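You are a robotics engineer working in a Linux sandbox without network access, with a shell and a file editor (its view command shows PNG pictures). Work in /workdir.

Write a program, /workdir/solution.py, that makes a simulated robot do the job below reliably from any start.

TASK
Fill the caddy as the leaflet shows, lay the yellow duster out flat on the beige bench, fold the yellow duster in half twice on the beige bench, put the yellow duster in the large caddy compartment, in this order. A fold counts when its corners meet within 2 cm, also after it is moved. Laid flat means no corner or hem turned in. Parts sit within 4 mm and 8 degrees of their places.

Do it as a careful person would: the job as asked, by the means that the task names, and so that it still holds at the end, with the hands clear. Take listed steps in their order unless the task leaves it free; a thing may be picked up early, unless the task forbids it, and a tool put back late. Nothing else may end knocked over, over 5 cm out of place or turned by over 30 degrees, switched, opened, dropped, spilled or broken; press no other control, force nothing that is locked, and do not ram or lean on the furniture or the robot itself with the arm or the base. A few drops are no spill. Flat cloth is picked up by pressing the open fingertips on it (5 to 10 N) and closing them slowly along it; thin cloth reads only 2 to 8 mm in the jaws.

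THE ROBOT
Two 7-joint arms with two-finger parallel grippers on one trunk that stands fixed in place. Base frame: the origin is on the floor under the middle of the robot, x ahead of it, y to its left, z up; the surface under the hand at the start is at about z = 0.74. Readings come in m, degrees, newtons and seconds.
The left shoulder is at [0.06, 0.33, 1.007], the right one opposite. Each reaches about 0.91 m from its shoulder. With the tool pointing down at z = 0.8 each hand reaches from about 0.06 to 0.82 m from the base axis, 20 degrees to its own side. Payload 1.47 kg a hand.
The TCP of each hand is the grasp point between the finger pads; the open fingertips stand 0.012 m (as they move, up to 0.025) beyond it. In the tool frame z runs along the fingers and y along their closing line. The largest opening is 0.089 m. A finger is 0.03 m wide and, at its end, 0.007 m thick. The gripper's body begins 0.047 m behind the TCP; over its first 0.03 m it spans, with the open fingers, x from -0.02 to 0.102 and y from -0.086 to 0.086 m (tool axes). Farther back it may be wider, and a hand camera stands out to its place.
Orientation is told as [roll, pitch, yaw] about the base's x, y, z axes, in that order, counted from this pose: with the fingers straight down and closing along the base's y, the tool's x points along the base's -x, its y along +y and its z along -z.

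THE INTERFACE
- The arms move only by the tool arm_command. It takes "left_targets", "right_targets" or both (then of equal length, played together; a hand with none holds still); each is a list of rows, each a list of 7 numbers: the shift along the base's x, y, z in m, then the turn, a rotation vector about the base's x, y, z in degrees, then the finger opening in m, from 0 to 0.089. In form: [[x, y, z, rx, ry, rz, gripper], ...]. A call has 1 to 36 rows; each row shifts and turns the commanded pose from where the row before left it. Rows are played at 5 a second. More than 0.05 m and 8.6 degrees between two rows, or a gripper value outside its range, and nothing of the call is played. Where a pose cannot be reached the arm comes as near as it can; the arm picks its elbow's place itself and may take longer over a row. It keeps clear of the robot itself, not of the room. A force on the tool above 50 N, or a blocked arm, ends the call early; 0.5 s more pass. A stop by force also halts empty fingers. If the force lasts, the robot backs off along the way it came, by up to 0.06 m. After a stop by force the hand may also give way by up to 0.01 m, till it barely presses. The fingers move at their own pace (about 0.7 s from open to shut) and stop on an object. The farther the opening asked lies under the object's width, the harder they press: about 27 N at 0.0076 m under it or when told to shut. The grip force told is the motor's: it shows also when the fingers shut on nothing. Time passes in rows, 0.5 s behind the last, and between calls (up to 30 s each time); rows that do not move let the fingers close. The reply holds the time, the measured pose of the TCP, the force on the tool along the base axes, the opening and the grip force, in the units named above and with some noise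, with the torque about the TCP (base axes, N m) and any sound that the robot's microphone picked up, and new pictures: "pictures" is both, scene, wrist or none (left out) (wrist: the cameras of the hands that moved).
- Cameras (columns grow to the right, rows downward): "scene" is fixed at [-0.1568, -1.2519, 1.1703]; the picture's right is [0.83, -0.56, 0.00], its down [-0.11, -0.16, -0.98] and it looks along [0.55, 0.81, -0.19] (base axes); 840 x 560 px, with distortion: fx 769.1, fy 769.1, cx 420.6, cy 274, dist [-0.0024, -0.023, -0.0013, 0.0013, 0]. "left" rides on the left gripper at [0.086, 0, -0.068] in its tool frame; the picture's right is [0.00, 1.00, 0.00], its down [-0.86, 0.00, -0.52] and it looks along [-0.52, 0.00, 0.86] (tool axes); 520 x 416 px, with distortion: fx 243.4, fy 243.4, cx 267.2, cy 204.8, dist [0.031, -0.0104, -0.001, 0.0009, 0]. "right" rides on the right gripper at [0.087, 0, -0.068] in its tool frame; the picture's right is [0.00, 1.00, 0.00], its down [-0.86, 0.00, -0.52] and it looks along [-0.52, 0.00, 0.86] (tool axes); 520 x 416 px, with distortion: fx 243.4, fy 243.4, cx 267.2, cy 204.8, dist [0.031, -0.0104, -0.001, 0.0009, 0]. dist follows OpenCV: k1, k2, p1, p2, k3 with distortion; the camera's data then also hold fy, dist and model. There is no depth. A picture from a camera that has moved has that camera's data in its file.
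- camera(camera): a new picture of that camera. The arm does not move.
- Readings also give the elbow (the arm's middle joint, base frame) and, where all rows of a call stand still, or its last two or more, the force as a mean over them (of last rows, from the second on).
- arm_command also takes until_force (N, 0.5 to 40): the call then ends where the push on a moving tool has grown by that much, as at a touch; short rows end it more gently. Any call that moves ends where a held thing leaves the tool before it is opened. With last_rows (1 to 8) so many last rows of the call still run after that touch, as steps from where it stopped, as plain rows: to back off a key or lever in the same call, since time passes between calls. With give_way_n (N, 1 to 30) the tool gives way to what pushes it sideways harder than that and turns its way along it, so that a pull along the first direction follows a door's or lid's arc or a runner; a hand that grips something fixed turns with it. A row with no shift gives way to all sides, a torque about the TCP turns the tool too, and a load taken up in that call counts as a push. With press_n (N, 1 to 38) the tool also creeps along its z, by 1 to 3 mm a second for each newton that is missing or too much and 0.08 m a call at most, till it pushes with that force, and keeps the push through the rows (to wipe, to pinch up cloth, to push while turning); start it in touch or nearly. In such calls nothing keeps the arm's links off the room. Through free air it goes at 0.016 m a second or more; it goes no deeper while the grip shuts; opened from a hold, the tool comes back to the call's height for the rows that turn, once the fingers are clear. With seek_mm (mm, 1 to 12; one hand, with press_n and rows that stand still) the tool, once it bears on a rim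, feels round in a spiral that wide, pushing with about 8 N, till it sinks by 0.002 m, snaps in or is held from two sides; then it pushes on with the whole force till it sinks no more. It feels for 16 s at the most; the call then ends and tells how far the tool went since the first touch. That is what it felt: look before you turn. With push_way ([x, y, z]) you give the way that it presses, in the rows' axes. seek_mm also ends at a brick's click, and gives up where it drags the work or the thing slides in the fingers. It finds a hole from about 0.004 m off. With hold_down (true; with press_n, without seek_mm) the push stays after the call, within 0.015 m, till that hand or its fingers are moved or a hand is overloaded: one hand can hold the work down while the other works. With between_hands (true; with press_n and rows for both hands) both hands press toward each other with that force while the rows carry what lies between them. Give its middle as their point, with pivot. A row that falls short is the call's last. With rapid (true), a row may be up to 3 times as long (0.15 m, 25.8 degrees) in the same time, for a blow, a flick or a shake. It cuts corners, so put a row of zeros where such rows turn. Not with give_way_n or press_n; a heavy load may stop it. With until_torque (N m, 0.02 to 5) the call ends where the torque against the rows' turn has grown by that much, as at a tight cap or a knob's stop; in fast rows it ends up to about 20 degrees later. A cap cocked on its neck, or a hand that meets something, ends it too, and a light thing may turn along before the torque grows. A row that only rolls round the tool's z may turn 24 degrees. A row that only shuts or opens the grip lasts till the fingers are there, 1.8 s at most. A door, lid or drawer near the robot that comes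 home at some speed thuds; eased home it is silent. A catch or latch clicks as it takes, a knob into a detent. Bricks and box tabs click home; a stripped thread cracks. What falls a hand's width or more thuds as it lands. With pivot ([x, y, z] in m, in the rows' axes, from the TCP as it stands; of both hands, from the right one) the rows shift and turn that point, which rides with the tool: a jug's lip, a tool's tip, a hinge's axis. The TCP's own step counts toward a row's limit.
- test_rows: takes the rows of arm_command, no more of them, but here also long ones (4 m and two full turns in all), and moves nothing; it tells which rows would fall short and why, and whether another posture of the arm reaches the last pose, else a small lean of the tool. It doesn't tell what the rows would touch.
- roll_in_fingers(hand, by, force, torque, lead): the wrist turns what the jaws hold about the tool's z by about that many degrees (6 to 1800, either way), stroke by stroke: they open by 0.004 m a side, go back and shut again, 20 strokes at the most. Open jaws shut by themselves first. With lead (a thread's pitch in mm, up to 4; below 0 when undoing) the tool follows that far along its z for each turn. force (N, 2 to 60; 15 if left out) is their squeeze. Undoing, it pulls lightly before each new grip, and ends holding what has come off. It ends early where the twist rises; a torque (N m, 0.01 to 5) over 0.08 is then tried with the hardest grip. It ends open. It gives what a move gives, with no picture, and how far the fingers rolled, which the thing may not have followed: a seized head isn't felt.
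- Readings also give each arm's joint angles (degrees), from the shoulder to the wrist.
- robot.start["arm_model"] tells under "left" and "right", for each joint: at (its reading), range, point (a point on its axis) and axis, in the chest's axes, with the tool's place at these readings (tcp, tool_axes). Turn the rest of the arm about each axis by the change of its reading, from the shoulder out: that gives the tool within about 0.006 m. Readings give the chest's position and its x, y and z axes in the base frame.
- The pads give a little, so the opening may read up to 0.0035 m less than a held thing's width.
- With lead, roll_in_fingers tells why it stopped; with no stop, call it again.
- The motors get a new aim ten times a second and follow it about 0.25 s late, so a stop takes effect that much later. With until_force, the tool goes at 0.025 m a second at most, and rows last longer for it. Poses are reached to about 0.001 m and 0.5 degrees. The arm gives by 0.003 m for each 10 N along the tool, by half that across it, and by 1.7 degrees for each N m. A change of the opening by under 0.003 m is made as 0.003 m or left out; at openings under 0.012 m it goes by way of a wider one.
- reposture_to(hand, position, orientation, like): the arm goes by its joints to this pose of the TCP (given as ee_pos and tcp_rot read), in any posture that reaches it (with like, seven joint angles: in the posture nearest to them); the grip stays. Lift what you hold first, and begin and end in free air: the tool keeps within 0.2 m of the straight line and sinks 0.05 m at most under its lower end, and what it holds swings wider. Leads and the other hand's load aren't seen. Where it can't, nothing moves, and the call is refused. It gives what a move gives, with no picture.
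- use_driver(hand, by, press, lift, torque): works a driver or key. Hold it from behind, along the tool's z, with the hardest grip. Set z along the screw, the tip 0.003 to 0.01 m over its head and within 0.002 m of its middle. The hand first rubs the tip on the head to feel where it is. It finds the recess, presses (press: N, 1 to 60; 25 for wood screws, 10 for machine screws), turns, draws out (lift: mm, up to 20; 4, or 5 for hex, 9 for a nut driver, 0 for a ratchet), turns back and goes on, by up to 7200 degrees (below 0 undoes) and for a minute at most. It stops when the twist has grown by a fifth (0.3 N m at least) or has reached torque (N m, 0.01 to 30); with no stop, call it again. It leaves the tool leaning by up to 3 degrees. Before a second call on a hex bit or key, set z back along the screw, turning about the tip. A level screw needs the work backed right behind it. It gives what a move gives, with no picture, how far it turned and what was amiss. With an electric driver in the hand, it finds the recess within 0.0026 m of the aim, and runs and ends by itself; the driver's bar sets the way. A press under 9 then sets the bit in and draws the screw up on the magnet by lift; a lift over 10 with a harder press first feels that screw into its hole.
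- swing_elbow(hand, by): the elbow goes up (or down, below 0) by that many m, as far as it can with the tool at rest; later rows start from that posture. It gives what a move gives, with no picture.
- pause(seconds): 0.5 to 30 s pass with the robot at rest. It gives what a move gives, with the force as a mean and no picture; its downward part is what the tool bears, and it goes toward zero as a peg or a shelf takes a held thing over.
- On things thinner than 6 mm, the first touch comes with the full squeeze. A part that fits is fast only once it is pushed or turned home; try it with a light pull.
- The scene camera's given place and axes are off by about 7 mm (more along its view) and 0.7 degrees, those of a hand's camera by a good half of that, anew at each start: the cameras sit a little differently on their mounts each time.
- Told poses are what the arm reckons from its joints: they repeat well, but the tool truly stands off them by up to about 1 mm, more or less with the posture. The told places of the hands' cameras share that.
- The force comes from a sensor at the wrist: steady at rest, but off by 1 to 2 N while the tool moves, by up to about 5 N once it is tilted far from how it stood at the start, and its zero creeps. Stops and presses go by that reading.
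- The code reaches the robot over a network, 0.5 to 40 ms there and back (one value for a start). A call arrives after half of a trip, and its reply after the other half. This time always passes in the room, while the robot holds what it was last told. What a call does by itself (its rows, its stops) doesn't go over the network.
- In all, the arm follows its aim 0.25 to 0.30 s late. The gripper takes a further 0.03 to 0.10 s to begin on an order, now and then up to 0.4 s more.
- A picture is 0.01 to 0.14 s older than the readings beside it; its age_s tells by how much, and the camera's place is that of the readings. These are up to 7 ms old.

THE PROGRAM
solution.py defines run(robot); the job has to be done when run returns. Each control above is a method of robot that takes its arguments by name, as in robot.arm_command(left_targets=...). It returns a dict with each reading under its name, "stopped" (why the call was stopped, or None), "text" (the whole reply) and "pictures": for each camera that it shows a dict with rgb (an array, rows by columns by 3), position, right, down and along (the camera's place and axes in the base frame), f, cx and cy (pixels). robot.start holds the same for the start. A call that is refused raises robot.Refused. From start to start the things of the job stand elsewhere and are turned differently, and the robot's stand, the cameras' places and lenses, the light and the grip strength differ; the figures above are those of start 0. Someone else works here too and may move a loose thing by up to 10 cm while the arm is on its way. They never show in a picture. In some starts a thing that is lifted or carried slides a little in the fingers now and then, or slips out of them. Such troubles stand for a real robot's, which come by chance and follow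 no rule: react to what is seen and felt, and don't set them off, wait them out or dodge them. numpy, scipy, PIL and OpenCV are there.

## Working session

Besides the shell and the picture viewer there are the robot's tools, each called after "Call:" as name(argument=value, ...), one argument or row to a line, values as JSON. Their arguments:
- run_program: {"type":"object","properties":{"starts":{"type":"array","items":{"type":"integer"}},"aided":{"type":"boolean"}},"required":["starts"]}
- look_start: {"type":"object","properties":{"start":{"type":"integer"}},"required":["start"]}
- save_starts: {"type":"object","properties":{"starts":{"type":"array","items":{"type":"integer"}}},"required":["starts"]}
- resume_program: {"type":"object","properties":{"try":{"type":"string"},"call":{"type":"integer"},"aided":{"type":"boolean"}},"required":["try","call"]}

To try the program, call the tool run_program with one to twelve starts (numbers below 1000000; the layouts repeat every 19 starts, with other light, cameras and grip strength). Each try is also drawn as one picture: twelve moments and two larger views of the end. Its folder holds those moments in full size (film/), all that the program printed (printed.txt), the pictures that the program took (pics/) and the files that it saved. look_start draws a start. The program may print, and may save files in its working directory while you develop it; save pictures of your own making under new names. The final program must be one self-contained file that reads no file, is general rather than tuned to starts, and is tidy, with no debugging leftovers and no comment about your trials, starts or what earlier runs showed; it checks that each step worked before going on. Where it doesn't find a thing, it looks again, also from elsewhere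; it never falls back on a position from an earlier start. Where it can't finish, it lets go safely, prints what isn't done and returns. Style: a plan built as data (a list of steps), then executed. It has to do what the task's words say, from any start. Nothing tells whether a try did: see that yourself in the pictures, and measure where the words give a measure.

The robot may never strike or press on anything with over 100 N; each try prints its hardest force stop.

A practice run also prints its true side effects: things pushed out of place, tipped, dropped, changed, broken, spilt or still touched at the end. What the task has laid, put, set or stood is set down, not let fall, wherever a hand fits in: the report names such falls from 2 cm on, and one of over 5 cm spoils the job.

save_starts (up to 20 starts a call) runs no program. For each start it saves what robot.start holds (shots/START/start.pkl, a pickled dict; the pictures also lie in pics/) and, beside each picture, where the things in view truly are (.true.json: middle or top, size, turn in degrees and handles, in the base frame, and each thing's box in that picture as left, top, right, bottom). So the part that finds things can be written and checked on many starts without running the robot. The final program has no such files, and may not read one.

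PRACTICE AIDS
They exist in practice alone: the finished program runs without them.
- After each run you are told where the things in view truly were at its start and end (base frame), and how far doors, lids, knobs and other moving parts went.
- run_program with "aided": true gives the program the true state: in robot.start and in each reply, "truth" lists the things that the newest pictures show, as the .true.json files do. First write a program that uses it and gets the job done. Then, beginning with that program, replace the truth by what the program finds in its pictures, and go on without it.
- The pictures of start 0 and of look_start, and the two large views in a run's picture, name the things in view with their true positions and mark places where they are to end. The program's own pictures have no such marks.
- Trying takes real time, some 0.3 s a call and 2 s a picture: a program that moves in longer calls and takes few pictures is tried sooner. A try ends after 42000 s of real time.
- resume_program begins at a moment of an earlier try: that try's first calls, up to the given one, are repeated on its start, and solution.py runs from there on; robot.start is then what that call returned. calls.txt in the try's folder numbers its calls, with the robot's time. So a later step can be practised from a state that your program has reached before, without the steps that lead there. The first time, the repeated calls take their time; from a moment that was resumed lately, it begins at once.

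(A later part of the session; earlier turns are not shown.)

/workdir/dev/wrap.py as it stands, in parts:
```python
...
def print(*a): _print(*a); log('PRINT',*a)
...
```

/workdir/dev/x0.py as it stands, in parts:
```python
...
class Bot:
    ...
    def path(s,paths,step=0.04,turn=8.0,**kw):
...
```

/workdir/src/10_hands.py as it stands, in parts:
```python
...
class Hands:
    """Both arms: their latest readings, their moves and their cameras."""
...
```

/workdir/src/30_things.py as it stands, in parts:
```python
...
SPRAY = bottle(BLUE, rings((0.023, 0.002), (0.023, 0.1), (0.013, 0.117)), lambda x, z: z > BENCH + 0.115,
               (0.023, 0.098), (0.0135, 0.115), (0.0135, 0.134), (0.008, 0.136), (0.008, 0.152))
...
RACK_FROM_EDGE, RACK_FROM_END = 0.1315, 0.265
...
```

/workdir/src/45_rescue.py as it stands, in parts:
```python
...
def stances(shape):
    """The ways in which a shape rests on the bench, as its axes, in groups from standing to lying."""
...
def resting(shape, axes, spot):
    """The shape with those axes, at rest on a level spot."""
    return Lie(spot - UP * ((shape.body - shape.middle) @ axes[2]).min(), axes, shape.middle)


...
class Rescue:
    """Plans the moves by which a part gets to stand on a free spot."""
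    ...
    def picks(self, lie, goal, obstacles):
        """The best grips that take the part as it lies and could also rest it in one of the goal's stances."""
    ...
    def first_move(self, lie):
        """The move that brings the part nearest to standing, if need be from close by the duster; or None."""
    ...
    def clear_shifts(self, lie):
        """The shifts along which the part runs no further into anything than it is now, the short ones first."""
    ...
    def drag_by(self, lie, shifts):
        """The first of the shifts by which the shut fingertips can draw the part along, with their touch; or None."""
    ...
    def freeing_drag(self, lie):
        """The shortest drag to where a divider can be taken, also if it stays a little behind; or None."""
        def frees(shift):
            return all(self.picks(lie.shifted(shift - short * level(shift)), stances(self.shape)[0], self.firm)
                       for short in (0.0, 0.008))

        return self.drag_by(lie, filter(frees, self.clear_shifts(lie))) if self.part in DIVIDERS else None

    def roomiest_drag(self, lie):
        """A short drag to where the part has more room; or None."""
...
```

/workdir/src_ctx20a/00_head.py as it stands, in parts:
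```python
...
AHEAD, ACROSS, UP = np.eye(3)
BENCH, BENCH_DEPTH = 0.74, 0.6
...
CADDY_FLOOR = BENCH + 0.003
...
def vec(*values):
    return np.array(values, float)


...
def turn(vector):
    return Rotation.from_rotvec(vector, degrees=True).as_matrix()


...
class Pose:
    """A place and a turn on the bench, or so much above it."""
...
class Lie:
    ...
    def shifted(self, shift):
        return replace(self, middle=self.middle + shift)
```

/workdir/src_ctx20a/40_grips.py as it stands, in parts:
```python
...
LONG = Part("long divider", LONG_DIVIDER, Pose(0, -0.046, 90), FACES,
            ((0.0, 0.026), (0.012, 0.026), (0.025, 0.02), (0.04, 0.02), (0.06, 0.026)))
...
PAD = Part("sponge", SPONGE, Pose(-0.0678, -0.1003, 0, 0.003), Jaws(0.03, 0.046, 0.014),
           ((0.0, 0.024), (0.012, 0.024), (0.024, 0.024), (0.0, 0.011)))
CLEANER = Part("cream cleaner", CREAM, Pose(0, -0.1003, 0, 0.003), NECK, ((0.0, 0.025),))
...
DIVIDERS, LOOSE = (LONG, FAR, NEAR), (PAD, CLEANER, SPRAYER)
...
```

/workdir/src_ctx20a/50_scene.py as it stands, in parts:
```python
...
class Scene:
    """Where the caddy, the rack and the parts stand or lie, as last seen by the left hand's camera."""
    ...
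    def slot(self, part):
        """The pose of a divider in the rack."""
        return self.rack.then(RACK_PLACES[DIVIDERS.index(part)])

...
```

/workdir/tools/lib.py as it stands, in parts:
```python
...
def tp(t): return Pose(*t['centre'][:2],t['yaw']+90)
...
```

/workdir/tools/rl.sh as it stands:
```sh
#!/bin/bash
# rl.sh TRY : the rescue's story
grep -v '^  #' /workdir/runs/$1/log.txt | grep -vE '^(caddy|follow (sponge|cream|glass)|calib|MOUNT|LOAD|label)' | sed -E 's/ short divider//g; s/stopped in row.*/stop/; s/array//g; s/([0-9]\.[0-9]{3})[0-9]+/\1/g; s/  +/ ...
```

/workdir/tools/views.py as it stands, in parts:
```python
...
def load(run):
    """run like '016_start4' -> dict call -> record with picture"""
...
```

```bash
cd /workdir && tools/rl.sh 132_start632 | head -60; echo; tools/rl.sh 132_start627 | tail -40; grep MOUNT runs/132_start632/log.txt runs/132_start627/log.txt | cut -c1-400; cat dev/wrap.py | head -90
```

```text
follow long divider 1 1.0 (544.2,410.6,0.17) (-0.2,-0.6,-0.17)
follow long divider 1 1.0 (544.2,410.9,0.16) (-0.2,-0.9,-0.16)
INHAND long divider gripped [-0.8 0.3 0. ] yaw 0 tilt 0 w 0.002 25.5 
DROP long divider 0.39 [([-66, -21, 5], -94.0, 90)]
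follow long divider 6 0.27 (541.9,410.2,0.21) (101.1,8.4,-4.21)
LOCATE 486 0.99 [0.644 0.42 0.745] 87
LOCATE 827 0.99 [0.644 0.419 0.745] 89
STUDY long divider at [0.645 0.419 0.746] err [1.7 0.4 0.7] tilt 89/90
DRAG long divider [0.002 0.039 0. ] (29.999, ([-0., 0., 0.]))
REACH -0.005 stop
LOCATE 351 0.98 [0.646 0.457 0.747] 93
STUDY long divider at [0.646 0.457 0.747] err [1.3 0.4 2.4] tilt 93/90
DRAG long divider [0.002 0.007 0. ] (30.000, ([-0., 0., 0.]))
REACH -0.005 stop
LOCATE 357 0.99 [0.648 0.463 0.747] 86
STUDY long divider at [0.649 0.464 0.747] err [1.7 0.8 2.3] tilt 86/90
DRAG long divider [0.000 0.008 0. ] (29.999, ([-0., 0., 0.]))
REACH -0.005 stop
LOCATE 359 0.99 [0.648 0.470 0.747] 88
STUDY long divider at [0.649 0.471 0.747] err [1.9 1.6 2.1] tilt 88/90
DRAG long divider [-0.000 -0.008 0. ] (29.999, ([-0., -0., 0.]))
REACH -0.005 stop
LOCATE 358 0.98 [0.649 0.463 0.747] 92
STUDY long divider at [0.649 0.464 0.747] err [2.1 0.7 2.3] tilt 92/90
DRAG long divider [0.000 0.008 0. ] (29.999, ([ 0., -0., 0.]))
REACH -0.005 stop
LOCATE 360 0.99 [0.649 0.470 0.747 ] 88
STUDY long divider at [0.649 0.47 0.747] err [1.2 1.3 2. ] tilt 88/90
DRAG long divider [-0.000 -0.008 0. ] (29.999, ([0., 0., 0.]))
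REACH -0.005 stop
LOCATE 360 0.99 [0.649 0.463 0.747] 93
STUDY long divider at [0.65 0.464 0.747] err [1.8 0.6 2.3] tilt 93/90
DRAG long divider [0.000 0.008 0. ] (30.000, ([ 0., -0., 0.]))
REACH -0.005 stop
LOCATE 363 0.99 [0.650 0.469 0.746] 91
STUDY long divider at [0.65 0.47 0.747] err [1.5 1.5 1.7] tilt 91/90
DRAG long divider [-0.000 -0.008 0. ] (30.000, ([-0., 0., 0.]))
REACH -0.005 stop
LOCATE 362 0.99 [0.650 0.462 0.746] 90
STUDY long divider at [0.65 0.462 0.747] err [1.3 1. 1.9] tilt 90/90
FAILED long divider Trouble('the long divider lies where it cannot be taken') 

follow long divider 1 0.96 (657.1,211.0,89.43) (-1.0,-2.9,-0.43)
INHAND long divider gripped [ 2.7 0.2 -1.4] yaw 0 tilt 0 w 0.002 25.2 
ASIDE long divider [0.464 0.016 0.762 ] (82.216, ([ 0., -0., 0.]))
INHAND long divider down [ 2.8 0.2 -1.4] yaw 0 tilt 0 w 0.002 25.3 
LOCATE 49 0.84 [0.461 0.013 0.764] 174
STUDY long divider at [0.462 0.014 0.765] err [-2.4 0.5 2.9] tilt 174/0
follow long divider 5 1.0 (463.8,14.3,172.29,z-3) (-0.4,1.2,179.71)
DRAG far [0.007 0.001 0. ] (5.062e-15, ([0., 0., 0.]))
REACH -0.007 stop
LOCATE 158 0.98 [0.592 0.161 0.747] 94
STUDY far at [0.593 0.161 0.748] err [-0.2 1.1 2.6] tilt 94/90
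DRAG far [0.004 0.006 0. ] (-4.443e-15, ([-0., 0., 0.]))
REACH -0.007 stop
LOCATE 163 0.99 [0.596 0.163 0.747] 98
STUDY far at [0.597 0.164 0.747] err [ 1.8 -0.1 2.2] tilt 98/90
DRAG far [0.001 0.015 0. ] (-3.717e-16, ([ 0., -0., 0.]))
REACH -0.012 stop
LOCATE 167 0.99 [0.597 0.166 0.747] 94
STUDY far at [0.597 0.167 0.748] err [0.1 0.8 2.8] tilt 94/90
DRAG far [0.001 0.016 0. ] (-6.175e-15, ([-0., 0., 0.]))
REACH -0.007 stop
LOCATE 170 0.99 [0.598 0.177 0.747] 92
STUDY far at [0.598 0.177 0.748] err [0.1 1.3 2.6] tilt 92/90
DRAG far [-0.001 0.007 0. ] (-1.490e-14, ([-0., 0., 0.]))
REACH -0.007 stop
LOCATE 170 0.98 [0.598 0.182 0.747] 93
STUDY far at [0.599 0.182 0.748] err [0.8 0.3 2.6] tilt 93/90
DRAG far [-0.001 0.007 0. ] (30.000, ([ 0., -0., 0.]))
REACH -0.007 stop
LOCATE 170 0.98 [0.599 0.186 0.746] 94
STUDY far at [0.599 0.186 0.747] err [1.2 0.2 1.9] tilt 94/90
DRAG far [-0.001 0.007 0. ] (29.999, ([-0., -0., 0.]))
REACH -0.007 stop
LOCATE 170 0.98 [0.598 0.192 0.747] 87
STUDY far at [0.598 0.192 0.747] err [0.4 0.3 2.5] tilt 87/90
DRAG far [ 0.001 -0.007 0. ] (30.000, ([-0., 0., 0.]))
REACH -0.007 stop
LOCATE 173 0.99 [0.6 0.186 0.747] 87
STUDY far at [0.6 0.186 0.748] err [1. 0.2 2.7] tilt 87/90
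FAILED far Trouble('the far lies where it cannot be taken') 
runs/132_start632/log.txt:MOUNT [0.0027722983410155013, 0.0021910934929771086, -0.0055471169480627806, -0.19391386543670777, -0.09944077649927895, -0.5421523009117337] (708.9,440.8,0.78) (562.4,409.3,0.00)
runs/132_start627/log.txt:MOUNT [-0.0017414779136378244, -0.0012188102059365645, 0.005815720704486666, 0.17669956717603594, 0.01654726958383005, -0.18288221646407596] (662.3,256.7,-0.37) (509.8,261.2,0.00)

import pickle as _pk, time as _tm, sys as _sys, traceback as _tb
np.set_printoptions(precision=4,suppress=True,linewidth=200)
_log=open('log.txt','w')
def log(*a): _log.write(' '.join(str(x) for x in a)+'\n'); _log.flush()
_print=print
def print(*a): _print(*a); log('PRINT',*a)
TRUTH={}
Pose.__repr__=lambda p:f"({p.x*1000:.1f},{p.y*1000:.1f},{wrap(p.yaw):.2f}"+(f",z{p.lift*1000:.0f})" if abs(p.lift)>1e-4 else ")")
def tpose(n): t=TRUTH.get(n); return Pose(*t['centre'][:2],t['yaw']+90) if t else Pose(0,0,0)
def terr(part,pose):
    """true pose seen from the given one"""
    ns={'long divider':['long divider'],'sponge':['pink sponge'],'cream cleaner':['cream cleaner bottle'],'glass spray':['glass spray bottle']}.get(part.name,['short divider0','short divider1'])
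    return min((replace(pose,lift=0).sees(tpose(n)) for n in ns),key=lambda p:norm(p.centre))
def tnames(part): return {'long divider':['long divider'],'sponge':['pink sponge'],'cream cleaner':['cream cleaner bottle'],'glass spray':['glass spray bottle']}.get(part.name,['short divider0','short divider1'])
def tslide(part,held):
    ts=[TRUTH[n] for n in tnames(part) if n in TRUTH]
    if not ts: return ''
    t=max(ts,key=lambda t:t['centre'][2]); d=held.sees(Pose(*t['centre'][:2],t['yaw']+90))
    return f"{replace(d,lift=0)} dz{(t['centre'][2]+t['size'][2]/2-held.lift-part.shape.top)*1000:.0f} tilt{t.get('tilt')}"
class _Rec:
    def __init__(s,r): s._r=r; s.start={"arm_model":ARM,**r.start}; s.Refused=r.Refused; s.n=0; s.last={}; s.t0=_tm.time(); s.clock=0; s.note(r.start)
    def note(s,r):
        k=0
        for t in r.get('truth') or []:
            n=t['name']
            if n=='short divider': n+=str(k); k+=1
            TRUTH[n]=t
    def __getattr__(s,name):
        f=getattr(s._r,name)
        def call(**kw):
            r=f(**kw); s.n+=1; s.note(r); s.clock=r.get('clock',s.clock)
            fr=_sys._getframe(1); names=[]
            while fr and len(names)<3:
                n=fr.f_code.co_name
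                if n not in ('play','move','go','look','shift','<module>','<lambda>','run','_run','<listcomp>','<genexpr>') and fr.f_code.co_filename==call.__code__.co_filename: names.append(n)
                fr=fr.f_back
            tag='<'.join(names)
            if name=='camera':
                p=r['pictures'][kw['camera']]
                _pk.dump({'tag':tag,'cam':kw['camera'],'truth':r.get('truth'),'reading':{k:v for k,v in getattr(s,'last',{}).items() if k not in('pictures','text')},'pic':dict(p)},open(f'v_{s.n:04d}.pkl','wb'))
                log(f'  #{s.n} camera {kw["camera"]} {tag}')
            elif name=='test_rows': log(f'  #{s.n} test {tag}',[str(v)[:110] for k,v in r.items() if 'short' in k])
            else:
                s.last=r
                hs=[h for h in HANDS if h+'_targets' in kw or kw.get('hand')==h] or HANDS
                ex=[l[:150] for l in r['text'].split('\n') if not l.startswith(('clock','left_','right_','chest')) and 'joints allow' not in l]
                log(f'  #{s.n} {s.clock:.0f}s/{_tm.time()-s.t0:.0f} {tag}',*[f"{h[0]}:{np.array(r[h+'_ee_pos'])} {np.array(r[h+'_tcp_rot'])} F{np.array(r[h+'_wrist_force'])} T{np.array(r[h+'_torque'])} w{r[h+'_grip_width']} j{np.round(r[h+'_joint angles']).astype(int).tolist()}".replace('  ',' ') for h in hs],*ex)
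            return r
        return call
_run=run
def run(robot):
    try: _run(_Rec(robot))
    except Exception as e: log(_tb.format_exc()); print("CRASH",repr(e))
def tcloth():
    t=TRUTH.get('yellow duster')
    if not t: return ''
    C=np.array(t['own_corners']); g=[round(norm(C[i]-C[j])*1000) for i,j in ((0,1),(1,2),(2,3),(3,0),(0,2),(1,3))]
    return f"open {t['lies_open']} top {t['top_z']} gaps {g} at {np.round(C.mean(0)[:2],3)} z {[int(z*1000-741) for z in C[:,2]]}"
def tnear(p):
    t=TRUTH.get('yellow duster')
    if not t: return ''
    d=np.linalg.norm((np.array(t['own_corners'])-p)[:,:2],axis=1); return f"c{d.argmin()}:{d.min()*1000:.0f}"
Pinch.__repr__=lambda p:f"({p.point[0]:.3f},{p.point[1]:.3f},{wrap(p.yaw):.0f})"
def peek(H,tag,cam='scene'):
    H.robot.camera(camera=cam); t=TRUTH.get('yellow duster')
    if t: C=np.array(t['own_corners']); log('PEEK',tag,tcloth().split(' at ')[0],np.round((C-vec(*C.mean(0)[:2],0.741))*1000).astype(int).tolist())
def tin(H,part,grip,tag):
    H.look(LEFT); ts=[TRUTH[n] for n in tnames(part) if n in TRUTH]
    if not ts: return
    mid=part.shape.middle; c=grip.holding(mid,H.place(LEFT),H.axes(LEFT))
    t=min(ts,key=lambda t:norm(c-t['centre'])); d=(np.array(t['centre'])-c)@H.axes(LEFT)*1000
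    yaw=wrap(t['yaw']+90-bearing((H.axes(LEFT)@grip.axes.T)[:,0]))
    log('INHAND',part.name,tag,np.round(d,1),'yaw',round(yaw),'tilt',t.get('tilt'),'w',H.width(LEFT),H.squeeze(LEFT),'BIG' if norm(d)>3.5 or t.get('tilt',0)>2 else '')
def tlie(part,lie):
    ts=[TRUTH[n] for n in tnames(part) if n in TRUTH]
    if not ts: return ''
    t=min(ts,key=lambda t:norm(lie.middle-t['centre']))
    return f"at {np.round(lie.middle,3)} err {np.round((lie.middle-t['centre'])*1000,1)} tilt {math.degrees(math.acos(np.clip(lie.axes[2,2],-1,1))):.0f}/{t['tilt']}"
def tcurl():
    t=TRUTH.get('yellow duster')
    if not t: return ''
    C=np.array(t['own_corners']); return [int(C[np.argmax(C@d),2]*1000-741) for d in DIAGONALS],t['lies_open']
```

```bash
cd /workdir && cat > /tmp/dbg632.py <<'EOF'
import sys; sys.path.insert(0,'tools')
from lib import *
import time
class R: pass
k=632%19
r=R(); r.start=pickle.load(open(f'shots/{k}/start.pkl','rb'))
T=layout(k); H=Hands(r); S=Scene(H)
S.caddy=Pose(.7089,.4408,.78); S.rack=Pose(.5624,.4093,0); H.walls = vec(S.edge + BENCH_DEPTH, S.rack.y + RACK_FROM_END + 0.015)
print(tp(T['caddy']))
d=load('132_start632'); last=d[max(d)]
for t in last['truth']: print(t['name'],t.get('centre'),t.get('yaw'),t.get('tilt'))
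for p in DIVIDERS[1:]: S.where[p]=S.slot(p)
tt={}
for n,rr in d.items():
    for t in rr['truth'] or []: tt[t['name']]=t
for p,n in zip((PAD,CLEANER,SPRAY),('pink sponge','cream cleaner bottle','glass spray bottle')): S.where[p]=tp(tt[n])
P=Rescue(H,S,LONG)
for y in (0.463,0.470):
  for flip in (90,270):
    lie=resting(LONG.shape,turn(UP*(-3))@turn((0,flip,0)),vec(0.65,y,CADDY_FLOOR))
    t0=time.time()
    print('lie',lie.middle,'first',P.first_move(lie) is not None, 'picks',len(P.picks(lie,stances(LONG.shape)[0],P.firm)))
    sh=P.clear_shifts(lie); print(len(sh), max(s[0] for s in sh), min(s[0] for s in sh))
    for s in sh[:60]:
        n=len(P.picks(lie.shifted(s),stances(LONG.shape)[0],P.firm))
        if n: print('   ',np.round(s*1000),n,P.drag_by(lie,[s]) is not None)
    dr=P.freeing_drag(lie); print('free',dr and dr[1]); dr=P.roomiest_drag(lie); print('room',dr and dr[1],time.time()-t0)
EOF
python /tmp/dbg632.py; grep -n "SPRAY\|^KIT\|^LOOSE\|^EDGES\|^FACES" src/30_things.py | head
```

```text
Pose(x=0.708, y=0.44, yaw=1.0, lift=0.0)
caddy [0.708, 0.44, 0.765] -89.0 0
long divider [0.649, 0.461, 0.745] -93.0 90
short divider [0.579, 0.476, 0.765] -90.0 1
short divider [0.579, 0.344, 0.765] -90.0 1
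glass spray bottle [0.477, 0.217, 0.816] 55.0 0
cream cleaner bottle [0.463, 0.535, 0.811] -171.0 0
pink sponge [0.485, 0.324, 0.77] -73.0 0
yellow duster [0.657, -0.018, 0.756] None None
beige bench None -90.0 None
large caddy compartment None -89.0 None
leaflet [0.93, 0.401, 0.873] -89.0 0
59:SPRAY = bottle(BLUE, rings((0.023, 0.002), (0.023, 0.1), (0.013, 0.117)), lambda x, z: z > BENCH + 0.115,
105:        SPRAY: (BENCH + 0.098, 0.002, lambda x, y: np.hypot(x, y) < 0.023, 0.025, [0]),
194:    half, colour = (60, -BLUE + vec(0.5, -0.5, 0)) if shape is SPRAY else (53, PINK)
198:    radius = 0.023 if shape is SPRAY else (abs(out / (0.023, 0.025, 1)) ** 3.2).sum(-1, keepdims=True) ** (-1 / 3.2)Traceback (most recent call last):
  File "/tmp/dbg632.py", line 17, in <module>
    P=Rescue(H,S,LONG)
  File "/workdir/src/45_rescue.py", line 77, in __init__
    self.firm = np.concatenate([scene.obstacles(part), scene.caddy.world(RIBS)])
                                ~~~~~~~~~~~~~~~^^^^^^
  File "/workdir/src/50_scene.py", line 50, in obstacles
    *self.bodies(skip)])
     ~~~~~~~~~~~^^^^^^
  File "/workdir/src/50_scene.py", line 46, in bodies
    return [pose.world(part.shape.body) for part, pose in {**self.where, **self.fallen}.items() if part is not skip]
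                       ^^^^^^^^^^
AttributeError: 'Shape' object has no attribute 'shape'
```

```bash
cd /workdir && cat src/40_grips.py | head -60; sed -i 's/(PAD,CLEANER,SPRAY)/LOOSE/' /tmp/dbg632.py; python /tmp/dbg632.py | tail -n +13
```

```text
# ---------------------------------------------------------------- choosing a grip

@dataclass(frozen=True)
class Jaws:
    """The width that is gripped, the opening to come to it with, and the opening that holds it."""
    width: float
    approach: float
    shut: float


@dataclass(eq=False)
class Part:
    """One part of the kit: its place in the caddy's frame, and its grips from above as (offset, depth)."""
    name: str
    shape: Shape
    home: Pose
    jaws: Jaws
    grips: tuple

    def turned_to(self, pose):
        """The poses that are as good as the given one."""
        return [pose, pose.then(Pose(0, 0, 180))] if self.shape.colour is BRIGHT else [pose]


FACES, EDGES, NECK = Jaws(0.003, 0.014, 0.0), Jaws(0.044, 0.056, 0.0), Jaws(0.028, 0.05, 0.0)
LONG = Part("long divider", LONG_DIVIDER, Pose(0, -0.046, 90), FACES,
            ((0.0, 0.026), (0.012, 0.026), (0.025, 0.02), (0.04, 0.02), (0.06, 0.026)))
FAR = Part("far short divider", SHORT_DIVIDER, Pose(0.034, -0.101, 0), FACES,
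           ((0.0, 0.026), (0.012, 0.026), (0.024, 0.026)))
NEAR = replace(FAR, name="near short divider", home=Pose(-0.034, -0.101, 0))
PAD = Part("sponge", SPONGE, Pose(-0.0678, -0.1003, 0, 0.003), Jaws(0.03, 0.046, 0.014),
           ((0.0, 0.024), (0.012, 0.024), (0.024, 0.024), (0.0, 0.011)))
CLEANER = Part("cream cleaner", CREAM, Pose(0, -0.1003, 0, 0.003), NECK, ((0.0, 0.025),))
SPRAYER = Part("glass spray", SPRAY, Pose(0.0678, -0.1003, 0, 0.003), NECK, ((0.0, 0.031),))
DIVIDERS, LOOSE = (LONG, FAR, NEAR), (PAD, CLEANER, SPRAYER)
KIT = DIVIDERS + LOOSE


@dataclass
class Grip:
    """The tool's pose in the frame of the part that it holds."""
    point: np.ndarray
    axes: np.ndarray
    jaws: Jaws
    cost: float = 0.0

    def on(self, pose, lift=0.0):
        return pose.world(self.point) + UP * lift, pose.axes @ self.axes

    def holding(self, points, place, axes):
        """Where the part's points are with the tool at that pose."""
        return (points - self.point) @ self.axes @ axes.T + place


def grips_of(part):
    """All ways to take a standing part from above."""
    yaws = range(0, 360, 15) if part.shape.round else (90, 270)
    for yaw, pitch, (offset, depth) in product(yaws, (0, 10, -10, 20, -20, 30, -30), part.grips):
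lie [0.65   0.463  0.7445] first False picks 0
29 0.0012560629498306445 -0.008714224560240432
free None
room [0.0004 0.008  0.    ] 2.1294198036193848
lie [0.65   0.463  0.7445] first False picks 0
29 0.0012560629498306445 -0.008714224560240432
free None
room [0.0004 0.008  0.    ] 2.110252618789673
lie [0.65   0.47   0.7445] first False picks 0
23 0.0008373752998870964 -0.007416407864998742
free None
room [-0.0004 -0.008   0.    ] 1.7090399265289307
lie [0.65   0.47   0.7445] first False picks 0
23 0.0008373752998870964 -0.007416407864998742
free None
room [-0.0004 -0.008   0.    ] 1.7087903022766113
```

```bash
cd /workdir && sed -n 1,100p src/30_things.py; grep -n "RIBS" src/*.py
```

```text
# ---------------------------------------------------------------- rigid things

TEAL, PINK, BLUE = vec(-1, 0.8, 0.2), vec(0.5, -1, 0.5), vec(-0.2, -0.8, 1)
BRIGHT = vec(0.5, 0.0, 0.5)
DIVIDER_TOP, RACK_TOP = CADDY_FLOOR + 0.044, BENCH + 0.014


@dataclass(eq=False)
class Shape:
    """How a thing looks and what room it takes, in its own frame: x to its back, z as on the bench."""
    colour: np.ndarray
    outline: np.ndarray
    loops: np.ndarray
    white: Callable = None
    round: bool = False

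    def __post_init__(self):
        self.body = self.loops.reshape(-1, 3)
        self.foot, self.top = self.body[:, 2].min(), self.body[:, 2].max()
        self.middle = UP * (self.foot + self.top) / 2
        self.least_support = 0.3 if self.round else 0.65

    def skin(self):
        """The middles of small patches all over the surface, and their outward normals as long as their areas."""
        foot, top = ([loop * (scale, scale, 1) for scale in (0.0, 0.4, 0.7)] for loop in self.loops[[0, -1]])
        loops = np.array([*foot, *self.loops, *top[::-1]])
        ahead = np.roll(loops, -1, 1)
        middles = (loops[:-1] + loops[1:] + ahead[:-1] + ahead[1:]) / 4
        return middles.reshape(-1, 3), np.cross(ahead[:-1] - loops[1:], ahead[1:] - loops[:-1]).reshape(-1, 3) / 2


def walls(half_x, half_y, foot, top, step=0.008):
    """Loops of points round an upright box, from its foot to its top."""
    corners = np.array([(1, 1), (-1, 1), (-1, -1), (1, -1), (1, 1)]) * (half_x, half_y)
    loop = np.concatenate([np.linspace(start, end, math.ceil(norm(end - start) / step), endpoint=False)
                           for start, end in zip(corners, corners[1:])])
    return np.array([[at(point, z) for point in loop] for z in np.linspace(foot, top, int((top - foot) / step) + 2)])


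def divider(length):
    return Shape(BRIGHT, box((-0.0015, 0.0015), (-length / 2, length / 2), [DIVIDER_TOP]),
                 walls(0.0015, length / 2, CADDY_FLOOR, DIVIDER_TOP), lambda x, z: z > 0)


def bottle(colour, outline, white, *profile):
    heights = np.linspace(0, profile[-1][1], 20)
    radii = np.interp(heights, *np.transpose(profile)[::-1])
    return Shape(colour, outline, rings(*zip(radii, heights), count=16).reshape(20, 16, 3), white, round=True)


CADDY = Shape(TEAL, box(*np.outer(CADDY_HALF, (-1, 1)), [CADDY_RIM]), walls(*CADDY_HALF, BENCH, CADDY_RIM, 0.012))
CADDY_AND_FOOT = replace(CADDY, outline=box(*np.outer(CADDY_HALF, (-1, 1)), (BENCH, CADDY_RIM)))
LONG_DIVIDER, SHORT_DIVIDER = divider(0.199), divider(0.097)
SPONGE = Shape(PINK, box((-0.015, 0.008), (-0.042, 0.042), [BENCH + 0.06]), walls(0.015, 0.042, BENCH, BENCH + 0.06),
               lambda x, z: x > 0.008)
CREAM = bottle(PINK, rings((0.0133, 0.116), (0.0133, 0.1345)), lambda x, z: z < BENCH + 0.113,
               (0.025, 0.083), (0.014, 0.113), (0.014, 0.134), (0.004, 0.142))
SPRAY = bottle(BLUE, rings((0.023, 0.002), (0.023, 0.1), (0.013, 0.117)), lambda x, z: z > BENCH + 0.115,
               (0.023, 0.098), (0.0135, 0.115), (0.0135, 0.134), (0.008, 0.136), (0.008, 0.152))
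RIBS = np.concatenate([box((-0.039, -0.029, 0.029, 0.039), (-0.145, -0.056, -0.05), BENCH + vec(0.012, 0.024)),
                       box((-0.095, 0.095), (-0.051, -0.041), BENCH + vec(0.012, 0.024, 0.035, 0.046))])
CADDY_LABEL = box([-CADDY_HALF[0]], (-0.005, 0.106), BENCH + vec(0.011, 0.038))
RACK_PLACES = (Pose(-0.0175, 0, 0), Pose(0.0175, -0.066, 0), Pose(0.0175, 0.066, 0))
RACK_BODY = box(np.linspace(-0.03, 0.03, 7), np.linspace(-0.125, 0.125, 26), [RACK_TOP])
RACK_FROM_EDGE, RACK_FROM_END = 0.1315, 0.265
LEAFLET = np.array([(0.27 + 0.7 * height, y, BENCH + height)
                    for height in np.arange(0, 0.27, 0.015) for y in np.arange(-0.24, 0.241, 0.015)])


def level_map(views, image_of, points):
    """The mean over the views of an image's values at the points, and how many views show each point."""
    total, count = np.zeros(points.shape[:-1]), np.zeros(points.shape[:-1])
    for view in views:
        pixels = view.project(points)
        shown = view.shows(pixels)
        total += shown * view.sample(image_of(view), pixels)
        count += shown
    return total / np.maximum(count, 1), count


def best_match(evidence, points, inside, reach, halo, yaws):
    """The pose at which a pattern covers most evidence and its halo least, with a score of up to 1."""
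    step = points[1, 0, 0] - points[0, 0, 0]
    spots, best = grid((0, 0), (reach + halo,) * 2, step, 0.0), (-1.0, None)
    for yaw in yaws:
        local = Pose(0, 0, yaw).local(spots)
        pattern = inside(local[..., 0], local[..., 1])
        around = ~pattern & (ndimage.distance_transform_edt(~pattern) * step <= halo)
        kernel = pattern / pattern.sum() - 0.7 * around / around.sum()
        score = cv2.filter2D(evidence.astype(np.float32), -1, kernel, borderType=cv2.BORDER_CONSTANT)
        index = np.unravel_index(np.argmax(score), score.shape)
        best = max(best, (float(score[index]), Pose(*points[index][:2], yaw)), key=lambda match: match[0])
    return best


def search(shape, views, centre, half):
    """The rough pose of a coloured thing: where the views agree on its colour at the height of its widest part."""
    z, step, inside, reach, yaws = {
        CADDY: (CADDY_RIM, 0.004, lambda x, y: (abs(x) < CADDY_HALF[0]) & (abs(y) < CADDY_HALF[1]), 0.19,
src/30_things.py:61:RIBS = np.concatenate([box((-0.039, -0.029, 0.029, 0.039), (-0.145, -0.056, -0.05), BENCH + vec(0.012, 0.024)),
src/45_rescue.py:77:        self.firm = np.concatenate([scene.obstacles(part), scene.caddy.world(RIBS)])
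```

```bash
cd /workdir && cat src/35_fallen.py; tools/rl.sh 132_start629 | tail -14;  tools/rl.sh 132_start635 | tail -24; grep -n "camera" runs/132_start629/log.txt | tail -16; grep MOUNT runs/132_start629/log.txt runs/132_start635/log.txt
```

```text
# ---------------------------------------------------------------- finding a fallen part

def ramp(values, low, high):
    return np.clip((values - low) / (high - low), 0, 1)


def whiteness(view, bench):
    """For each pixel, from 0 to 1, how surely it is white; `bench` are points that mostly lie on bare bench."""
    pixels = view.project(bench)
    tints = np.log(view.smooth + 4) @ np.array([(1, -1, 0), (-1, 0, 1), (0, 1, 0)], np.float32).T
    samples = view.sample(tints, pixels)[view.shows(pixels)]
    samples = samples[(abs(samples[:, 0] - 0.1) < 0.16) & (abs(samples[:, 0] + samples[:, 1] + 0.22) < 0.14)]
    redder, bluer, brighter = np.moveaxis(tints - np.median([*samples, (0.1, -0.32, 4.7)], 0), 2, 0)
    bright = np.float32(ramp(bluer, 0.03, 0.11) * ramp(redder, 0.12, 0.04) * ramp(brighter, -1.2, -0.8))
    core, disc = np.float32(bright * ramp(redder, -0.3, -0.15)), np.ones((3, 3), np.uint8)
    ridges = ramp(cv2.morphologyEx(tints[..., 2], cv2.MORPH_TOPHAT, disc, iterations=4), 0.05, 0.15)
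    core = np.maximum(cv2.morphologyEx(core, cv2.MORPH_OPEN, disc, iterations=2), core * ridges)
    return np.minimum(cv2.dilate(core, disc), bright * ramp(redder, -0.6, -0.3))


def read_end(view, end, axes):
    """For a divider's end that points along the axes' x: how far beyond `end` it lies, and its cut corner's side."""
    step, outline, fits = 0.00025, np.zeros((62, 177), np.float32), []
    outline[:44, [0, -1]] = outline[56, 20:-20] = 1
    for angle in np.arange(-5, 5.1, 0.5):
        patch = grid((-0.007, 0), (0.015, 0.028), step, 0.0) @ (axes @ turn(UP * angle)).T + end
        colours = cv2.GaussianBlur(np.log(view.sample(view.rgb, view.project(patch)) + 10), (0, 0), 1.5)
        along, across = np.gradient(colours, axis=(0, 1))
        scores = cv2.matchTemplate(np.sqrt(np.hypot(along, across).sum(2)), outline, cv2.TM_CCORR)
        row, column = np.unravel_index(scores.argmax(), scores.shape)
        fits.append((scores.max(), row * step - 0.008, along[row:, column:column + outline.shape[1]]))
    _, beyond, slopes = max(fits, key=lambda fit: fit[0])

    def slanting(side):
        """How much better the end's edge runs into that corner at a slant than straight."""
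        corner, rows, columns = slopes[:, ::-side], np.arange(51, 62)[:, None], np.arange(2, 10, 2)
        edge = corner[rows, np.arange(20, 36)].mean(1)
        return (edge * (corner[rows - 8 + columns // 2, columns] - corner[rows, columns]).mean(1)).sum()

    log('CUT',round(float(slanting(1)-slanting(-1))*1000,1),round(beyond*1000,1),round(float(slanting(1))*1000,1),round(float(slanting(-1))*1000,1))  #DEV
    return beyond, max((1, -1), key=slanting)


class Locator:
    """Finds how a part lies by laying its surface over its colours in several views."""

    def __init__(self, shape, views, caddy, bench):
        self.shape, self.views, self.caddy = shape, views, caddy
        self.images = [self.evidence(view, bench) for view in views]
        self.points, self.normals = shape.skin()
        self.white = shape.white(self.points[:, 0], self.points[:, 2])
        self.random = np.random.default_rng(0)

    def evidence(self, view, bench):
        """For each pixel: how white it is, how much it has the shape's own colour, and how much neither."""
        over_bench = view.silhouette([bench], 0)
        own = view.share(self.shape.colour) * (self.shape.colour is not BRIGHT)
        white = np.minimum(whiteness(view, bench), 1 - own)
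        rest = (1 - white - own) * np.where(self.shape.colour is BRIGHT, over_bench, 1)
        return np.float32(np.dstack([white * over_bench, own, rest]) * view.clear[..., None])

    def behind_caddy(self, points, eye):
        local, eye = self.caddy.local(points), self.caddy.local(eye)
        at_rim = local + (eye - local) * np.maximum((CADDY_RIM - local[..., 2:]) / (eye[2] - local[..., 2:]), 0)
        return np.all(abs(local[..., :2]) < CADDY_HALF, -1) != np.all(abs(at_rim[..., :2]) < CADDY_HALF, -1)

    def scores(self, middles, turns, images, every=1):
        """For each lie, the areas seen in right and in wrong colours. Upright faces mirror the colours round them."""
        points = (self.points[::every] - self.shape.middle) @ turns.transpose(0, 2, 1) + middles[:, None]
        normals, right, wrong = self.normals[::every] @ turns.transpose(0, 2, 1), 1e-9, 0.0
        lit = ramp(normals[..., 2] / np.linalg.norm(normals, axis=2), 0.1, 0.6)
        is_white = self.white[::every]
        for view, image in zip(self.views, images):
            sight = view.eye - middles
            areas = np.maximum(normals @ sight[..., None], 0)[..., 0] / np.linalg.norm(sight, axis=1)[:, None]
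            areas[self.behind_caddy(points, view.eye)] = 0
            white, own, rest = np.moveaxis(view.sample(image, view.project(points)), 2, 0)
            right = right + (areas * np.where(is_white, white + 0.6 * own, own + 0.3 * white)).sum(1)
            wrong = wrong + (areas * rest * np.maximum(lit, np.where(is_white, 0.05, 0.5))).sum(1)
        return right, wrong + (right + wrong) * np.maximum(BENCH - 0.001 - points[..., 2].min(1), 0) / 0.03

    def seeds(self, region):
        """Places in the region, the more of them where all views show the part's colours."""
        points = np.array([region + UP * height for height in np.arange(0.005, 0.1, 0.01)])
        suits = np.array([view.sample(cv2.dilate(image @ np.float32((1, 1, -1)), None), view.project(points))
                          * ~self.behind_caddy(points, view.eye) for view, image in zip(self.views, self.images)])
        chance = ndimage.gaussian_filter(np.maximum(suits.sum(0) - 1, 0), (0.5, 1.5, 1.5)).ravel() ** 3 + 1e-12
        return points.reshape(-1, 3)[self.random.choice(len(chance), 2000, p=chance / chance.sum())]

    def improve(self, middles, turns, kept, size):
        """Keeps so many of the best lies and tries changes of about that size on each."""
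        images = [cv2.GaussianBlur(image, (0, 0), max(400 * size, 0.8)) for image in self.images]

        def merits():
            right, wrong = self.scores(middles, turns, images, 5 if size > 0.004 else 1)
            return right - wrong * min(0.002 / size, 1)

        best, firsts = np.argsort(-merits())[:kept], np.arange(kept) * 24
        for _ in range(12):
            steps = self.random.normal(size=(kept * 24, 6)) * self.random.random((kept * 24, 6)) ** 2 * 2 * size
            spins = turn(steps[:, 3:] * 1500)
            steps[firsts], spins[firsts], spins[firsts + 1] = 0, np.eye(3), turn(AHEAD * 180)
            middles, turns = np.repeat(middles[best], 24, 0) + steps[:, :3], np.repeat(turns[best], 24, 0) @ spins
            best = firsts + merits().reshape(kept, 24).argmax(1)
        return middles[best], turns[best]

    def find(self, region):
        """The best lie in the region; None unless enough surface is seen, and nearly all of it in the right colours."""
        middles = self.seeds(region)
        turns = Rotation.from_quat(self.random.normal(size=(len(middles), 4))).as_matrix()
        for kept, size in ((32, 0.012), (16, 0.006), (6, 0.003), (3, 0.0015), (2, 0.0008)):
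            middles, turns = self.improve(middles, turns, kept, size)
        right, wrong = self.scores(middles, turns, self.images)
        best = np.argmax(right - wrong)
        log('LOCATE',round(right[best]*1e4),round(right[best]/(right+wrong)[best],2),middles[best],round(math.degrees(math.acos(turns[best][2,2]))))  #DEV
        found = right[best] > max(0.001, 2 * wrong[best])
        return Lie(middles[best], turns[best], self.shape.middle) if found else None
SITS far (0.3,0.1,-0.08) true (-0.0,0.0,0.00)
FITTED far 241
follow near 1 1.0 (529.2,526.4,0.05) (-0.2,-0.4,-0.05)
follow near 1 1.0 (529.3,526.4,-0.06) (-0.3,-0.4,0.06)
INHAND near gripped [-0.9 -0.4 0.4] yaw 0 tilt 0 w 0.002 25.2 
DROP near 0.35 [([-108, -3, 22], -91.0, 6), ([35, -101, 26], -90.0, 1)]
follow near 6 0.35 (528.2,525.8,0.10) (35.7,-69.8,-1.10)
LOCATE 13 0.74 [0.563 0.418 0.765] 7
LOCATE 19 0.56 [0.565 0.427 0.789] 84
LOCATE 11 0.8 [0.566 0.435 0.766] 176
LOCATE 20 0.66 [0.564 0.414 0.763] 5
LOCATE 22 0.7 [0.565 0.403 0.794] 84
LOCATE 30 0.61 [0.560 0.410 0.790] 93
FAILED near Trouble('the near was not found') 
INHAND far down [1.2 0.6 1.3] yaw 0 tilt 1 w 0.002 25.1 
follow far 2 1.0 (756.4,307.0,-179.75) (1.4,0.0,-0.25)
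SITS far (0.6,-0.1,179.93) true (0.0,0.0,-180.00)
FITTED far 126
follow near 1 1.0 (579.3,476.2,0.02) (-0.3,-0.2,-0.02)
follow near 1 0.98 (579.5,475.9,0.05) (-0.5,0.1,-0.05)
INHAND near gripped [-0.1 0.4 -1. ] yaw 0 tilt 0 w 0.002 25.1 
DROP near 0.34 [([-106, -2, 22], -92.0, 0), ([33, -101, 26], 90.0, 0)]
follow near 6 0.34 (579.1,476.1,0.18) (35.7,-71.2,-2.18)
LOCATE 19 0.73 [0.612 0.360 0.767 ] 11
LOCATE 22 0.77 [0.615 0.385 0.765] 7
STUDY near at [0.615 0.385 0.766] err [ -0. -19.5 3.7] tilt 7/0
follow near 11 0.81 (614.9,388.2,178.59,z-3) (0.3,-16.8,179.41)
PLAN near (614.9,388.2,178.59,z-3) (687.8,306.8,0.29) 0.09 [0. 0. 0.785] (89.999, ([ 0., -0., 0.]))
follow near 1 0.82 (614.6,388.2,178.56,z-3) (0.0,-16.8,179.44)
follow near 1 0.73 (614.7,388.2,178.68,z-3) (0.0,-16.8,179.32)
INHAND near gripped [17.1 -1.8 0.3] yaw -180 tilt 0 w 0.006 27.4 BIG
PRINT Looking again: the near is stuck.
follow near 6 0.34 (579.0,476.1,0.24) (33.7,-71.2,-1.24)
LOCATE 14 0.63 [0.608 0.359 0.768] 12
LOCATE 13 0.65 [0.609 0.358 0.766] 170
LOCATE 20 0.67 [0.602 0.358 0.829] 91
LOCATE 25 0.58 [0.607 0.369 0.798] 82
FAILED near Trouble('the near was not found') 
276:  #216 camera left look_from<look_at<close_ups
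279:  #219 camera left look_from<look_at<close_ups
282:  #222 camera left look_from<look_at<close_ups
286:  #225 camera left look_from<look_at<close_ups
289:  #228 camera left look_from<look_at<close_ups
292:  #231 camera left look_from<look_at<close_ups
295:  #234 camera left look_from<look_at<close_ups
298:  #237 camera left look_from<look_at<close_ups
303:  #240 camera left look_from<look_at<close_ups
306:  #243 camera left look_from<look_at<close_ups
309:  #246 camera left look_from<look_at<close_ups
313:  #249 camera left look_from<look_at<close_ups
316:  #252 camera left look_from<look_at<close_ups
319:  #255 camera left look_from<look_at<close_ups
322:  #258 camera left look_from<look_at<close_ups
325:  #261 camera left look_from<look_at<close_ups
runs/132_start629/log.txt:MOUNT [-0.002328720668783212, -0.0028935630496205226, -0.0004718242742032541, -0.28013188640464876, -0.03240635307993891, -0.32677062598305606] (670.1,459.8,0.05) (511.6,459.8,0.00)
runs/132_start635/log.txt:MOUNT [4.883307027503858e-06, 0.0010431290086208899, -0.003555962965230987, -0.3250178454793017, 0.5196190846091198, -0.41870774447788695] (720.4,410.1,0.15) (561.9,410.1,0.00)
```

```bash
cd /workdir && cp -r src src_ctx21a && grep -n "0\.054\|COMPARTMENT" src/*.py | head; sed -n 60,110p src/40_grips.py; cat dev/q.py; cat tools/res.py; cat dev/k.py
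```

```text
src/00_head.py:118:                     [(-0.03, 0.03), (-0.054, 0.054), (-0.1, -0.045)],
src/80_duster.py:10:COMPARTMENT = Pose(0, 0.054, 0)
src/80_duster.py:76:        places = [spot, spot - vec(0, 0.25, 0), at(self.scene.caddy.then(COMPARTMENT).centre, BENCH), spot]
src/80_duster.py:460:        side, hang = self.scene.caddy.then(COMPARTMENT).then(Pose(-length / 2, STOW_HOLD.y, 0)), length - over
src/80_duster.py:500:        self.centre = at(scene.caddy.then(COMPARTMENT).centre, BENCH)
src/80_duster.py:504:        peek(hands,'stowed'); log('STOWED',round(sheet.area/0.09,3),round(sheet.stray,4),np.round(sheet.sides*1000),'ruf',round(sheet.ruffled()*1e6),np.round(scene.caddy.then(COMPARTMENT).local(sheet.corners)[:,:2]*1000).tolist(),tcloth())  #DEV
src/80_duster.py:505:        if sheet.area < 0.004 or np.abs(scene.caddy.then(COMPARTMENT).local(sheet.corners)[:, :2]).max() > 0.105:
    for yaw, pitch, (offset, depth) in product(yaws, (0, 10, -10, 20, -20, 30, -30), part.grips):
        axes = tool(yaw, pitch)
        for y in {offset, -offset}:
            point = vec(0.0, y, part.shape.top - depth + 0.006) - (tip_length(part.jaws.width) - 0.006) * axes[:, 2]
            yield Grip(point, axes, part.jaws, abs(pitch) / 10 + offset / 0.02 + 5 * (depth < 0.015))


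def room_for(grip, pose, obstacles):
    """The least gap between the obstacles and the gripper on its way down to the grip, less a margin for tall ones."""
    near = obstacles[np.linalg.norm((obstacles - pose.world(grip.point))[:, :2], axis=1) < 0.19]
    margins = 0.004 * (near[:, 2] > SPONGE.top + 0.004)
    return min((gripper_gaps(*grip.on(pose, up), grip.jaws.approach, near) - margins).min(initial=1.0)
               for up in (0.0, 0.03, 0.06))


def carrying_lift(hands, part, grip, start, goal, obstacles):
    """The least lift at which part and gripper pass well clear of all obstacles; or None."""
    tree = cKDTree(obstacles)

    def clear(joints):
        points, _, axes = hands.arm[LEFT].forward(joints)
        return (tree.query(grip.holding(part.shape.body, points[7], axes))[0].min() > 0.025
                and gripper_gaps(points[7], axes, grip.jaws.width, obstacles).min() > 0.015)

    for lift in (0.09, 0.12, 0.15, 0.175):
        ends = [hands.posture(LEFT, *grip.on(pose, lift), grip.jaws.approach) for pose in (start, goal)]
        if all(joints is not None for joints in ends):
            route = hands.route(LEFT, *ends, grip.jaws.width)
            if all(map(clear, np.concatenate([np.linspace(*leg, 12) for leg in zip(route, route[1:])]))):
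                return lift
    return None


def choose_grip(hands, part, start, goals, obstacles, suits=None):
    """The best grip that takes the part from its start to one of the goals, that goal and the lift; or None."""
    options, tall = [], obstacles[obstacles[:, 2] > CADDY_RIM + 0.005]
    for grip in filter(suits, grips_of(part)):
        room = room_for(grip, start, tall if part in DIVIDERS else obstacles)
        for goal in goals if room > 0.001 else []:
            least, cost = min(room, room_for(grip, goal, tall)), grip.cost
            for place, axes in (grip.on(start), grip.on(goal)):
                wrist = abs((yaw_and_lean(axes)[0] - hands.arm[LEFT].outward(place)) % 360 - 180)
                cost += wrist / 180 + max(wrist - 140, 0) / 10
            if least > 0.001:
                options.append((cost + max(0.008 - least, 0) / 0.002, grip, goal))
    for _, grip, goal in sorted(options, key=lambda option: option[0]):
        if all(hands.posture(LEFT, *grip.on(pose), grip.jaws.approach) is not None for pose in (goal, start)):
            lift = carrying_lift(hands, part, grip, start, goal, obstacles)
            if lift:
                return grip, goal, lift
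    return None

def rscene(robot,look=True):
    H=Hands(robot); S=Scene(H); P=Packer(H,S); H.mount[LEFT][:]=[0.002975340107969104, -0.0018151691019599675, 0.006041707553871995, 0.4038481305118762, 0.2454788326625829, 0.2356066524293781]
    S.caddy,S.rack=[Pose(x/1000,y/1000,t) for x,y,t in ((520.3,510.2,-0.02),(361.8,510.2,0.00))]
    H.walls = vec(S.edge + BENCH_DEPTH, S.rack.y + RACK_FROM_END + 0.015)
    if look:
        H.rise_and_open(LEFT); v=S.look_for_caddy(); H.balance(LEFT, v, S.caddy.world(grid((-0.02, -0.22), (0.12, 0.05), 0.005, BENCH)))
        for k,p in enumerate(KIT):
            if k!=2: S.where[p]=S.home(p) if k<2 else S.slot(p) if k<3 else tpose(tnames(p)[0])
    return H,S,P
def run(robot):
    H,S,P=rscene(robot)
    print(execute(make_plan(S,P,Folder(H,S))[3:4],1))
"""res.py RUN FIRST LAST : dev file that resumes the caddy's filling at part FIRST (forgotten) up to LAST"""
import sys,re
run,a,b=sys.argv[1],int(sys.argv[2]),int(sys.argv[3])
l=[l for l in open(f'/workdir/runs/{run}/log.txt') if l.startswith('MOUNT')][0]
m,c,r=re.match(r'MOUNT (\[.*\]) (\(.*\)) (\(.*\))',l).groups()
open('/workdir/dev/q.py','w').write(f'''
def rscene(robot,look=True):
    H=Hands(robot); S=Scene(H); P=Packer(H,S); H.mount[LEFT][:]={m}
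    S.caddy,S.rack=[Pose(x/1000,y/1000,t) for x,y,t in ({c},{r})]
    H.walls = vec(S.edge + BENCH_DEPTH, S.rack.y + RACK_FROM_END + 0.015)
    if look:
        H.rise_and_open(LEFT); v=S.look_for_caddy(); H.balance(LEFT, v, S.caddy.world(grid((-0.02, -0.22), (0.12, 0.05), 0.005, BENCH)))
        for k,p in enumerate(KIT):
            if k!={a}: S.where[p]=S.home(p) if k<{a} else S.slot(p) if k<3 else tpose(tnames(p)[0])
    return H,S,P
def run(robot):
    H,S,P=rscene(robot)
    print(execute(make_plan(S,P,Folder(H,S))[{a+1}:{b+2}],1))
''')
PARTS_TRIED,CHANCE,F_MAX=KIT,(0.6,0.8),0.9
```

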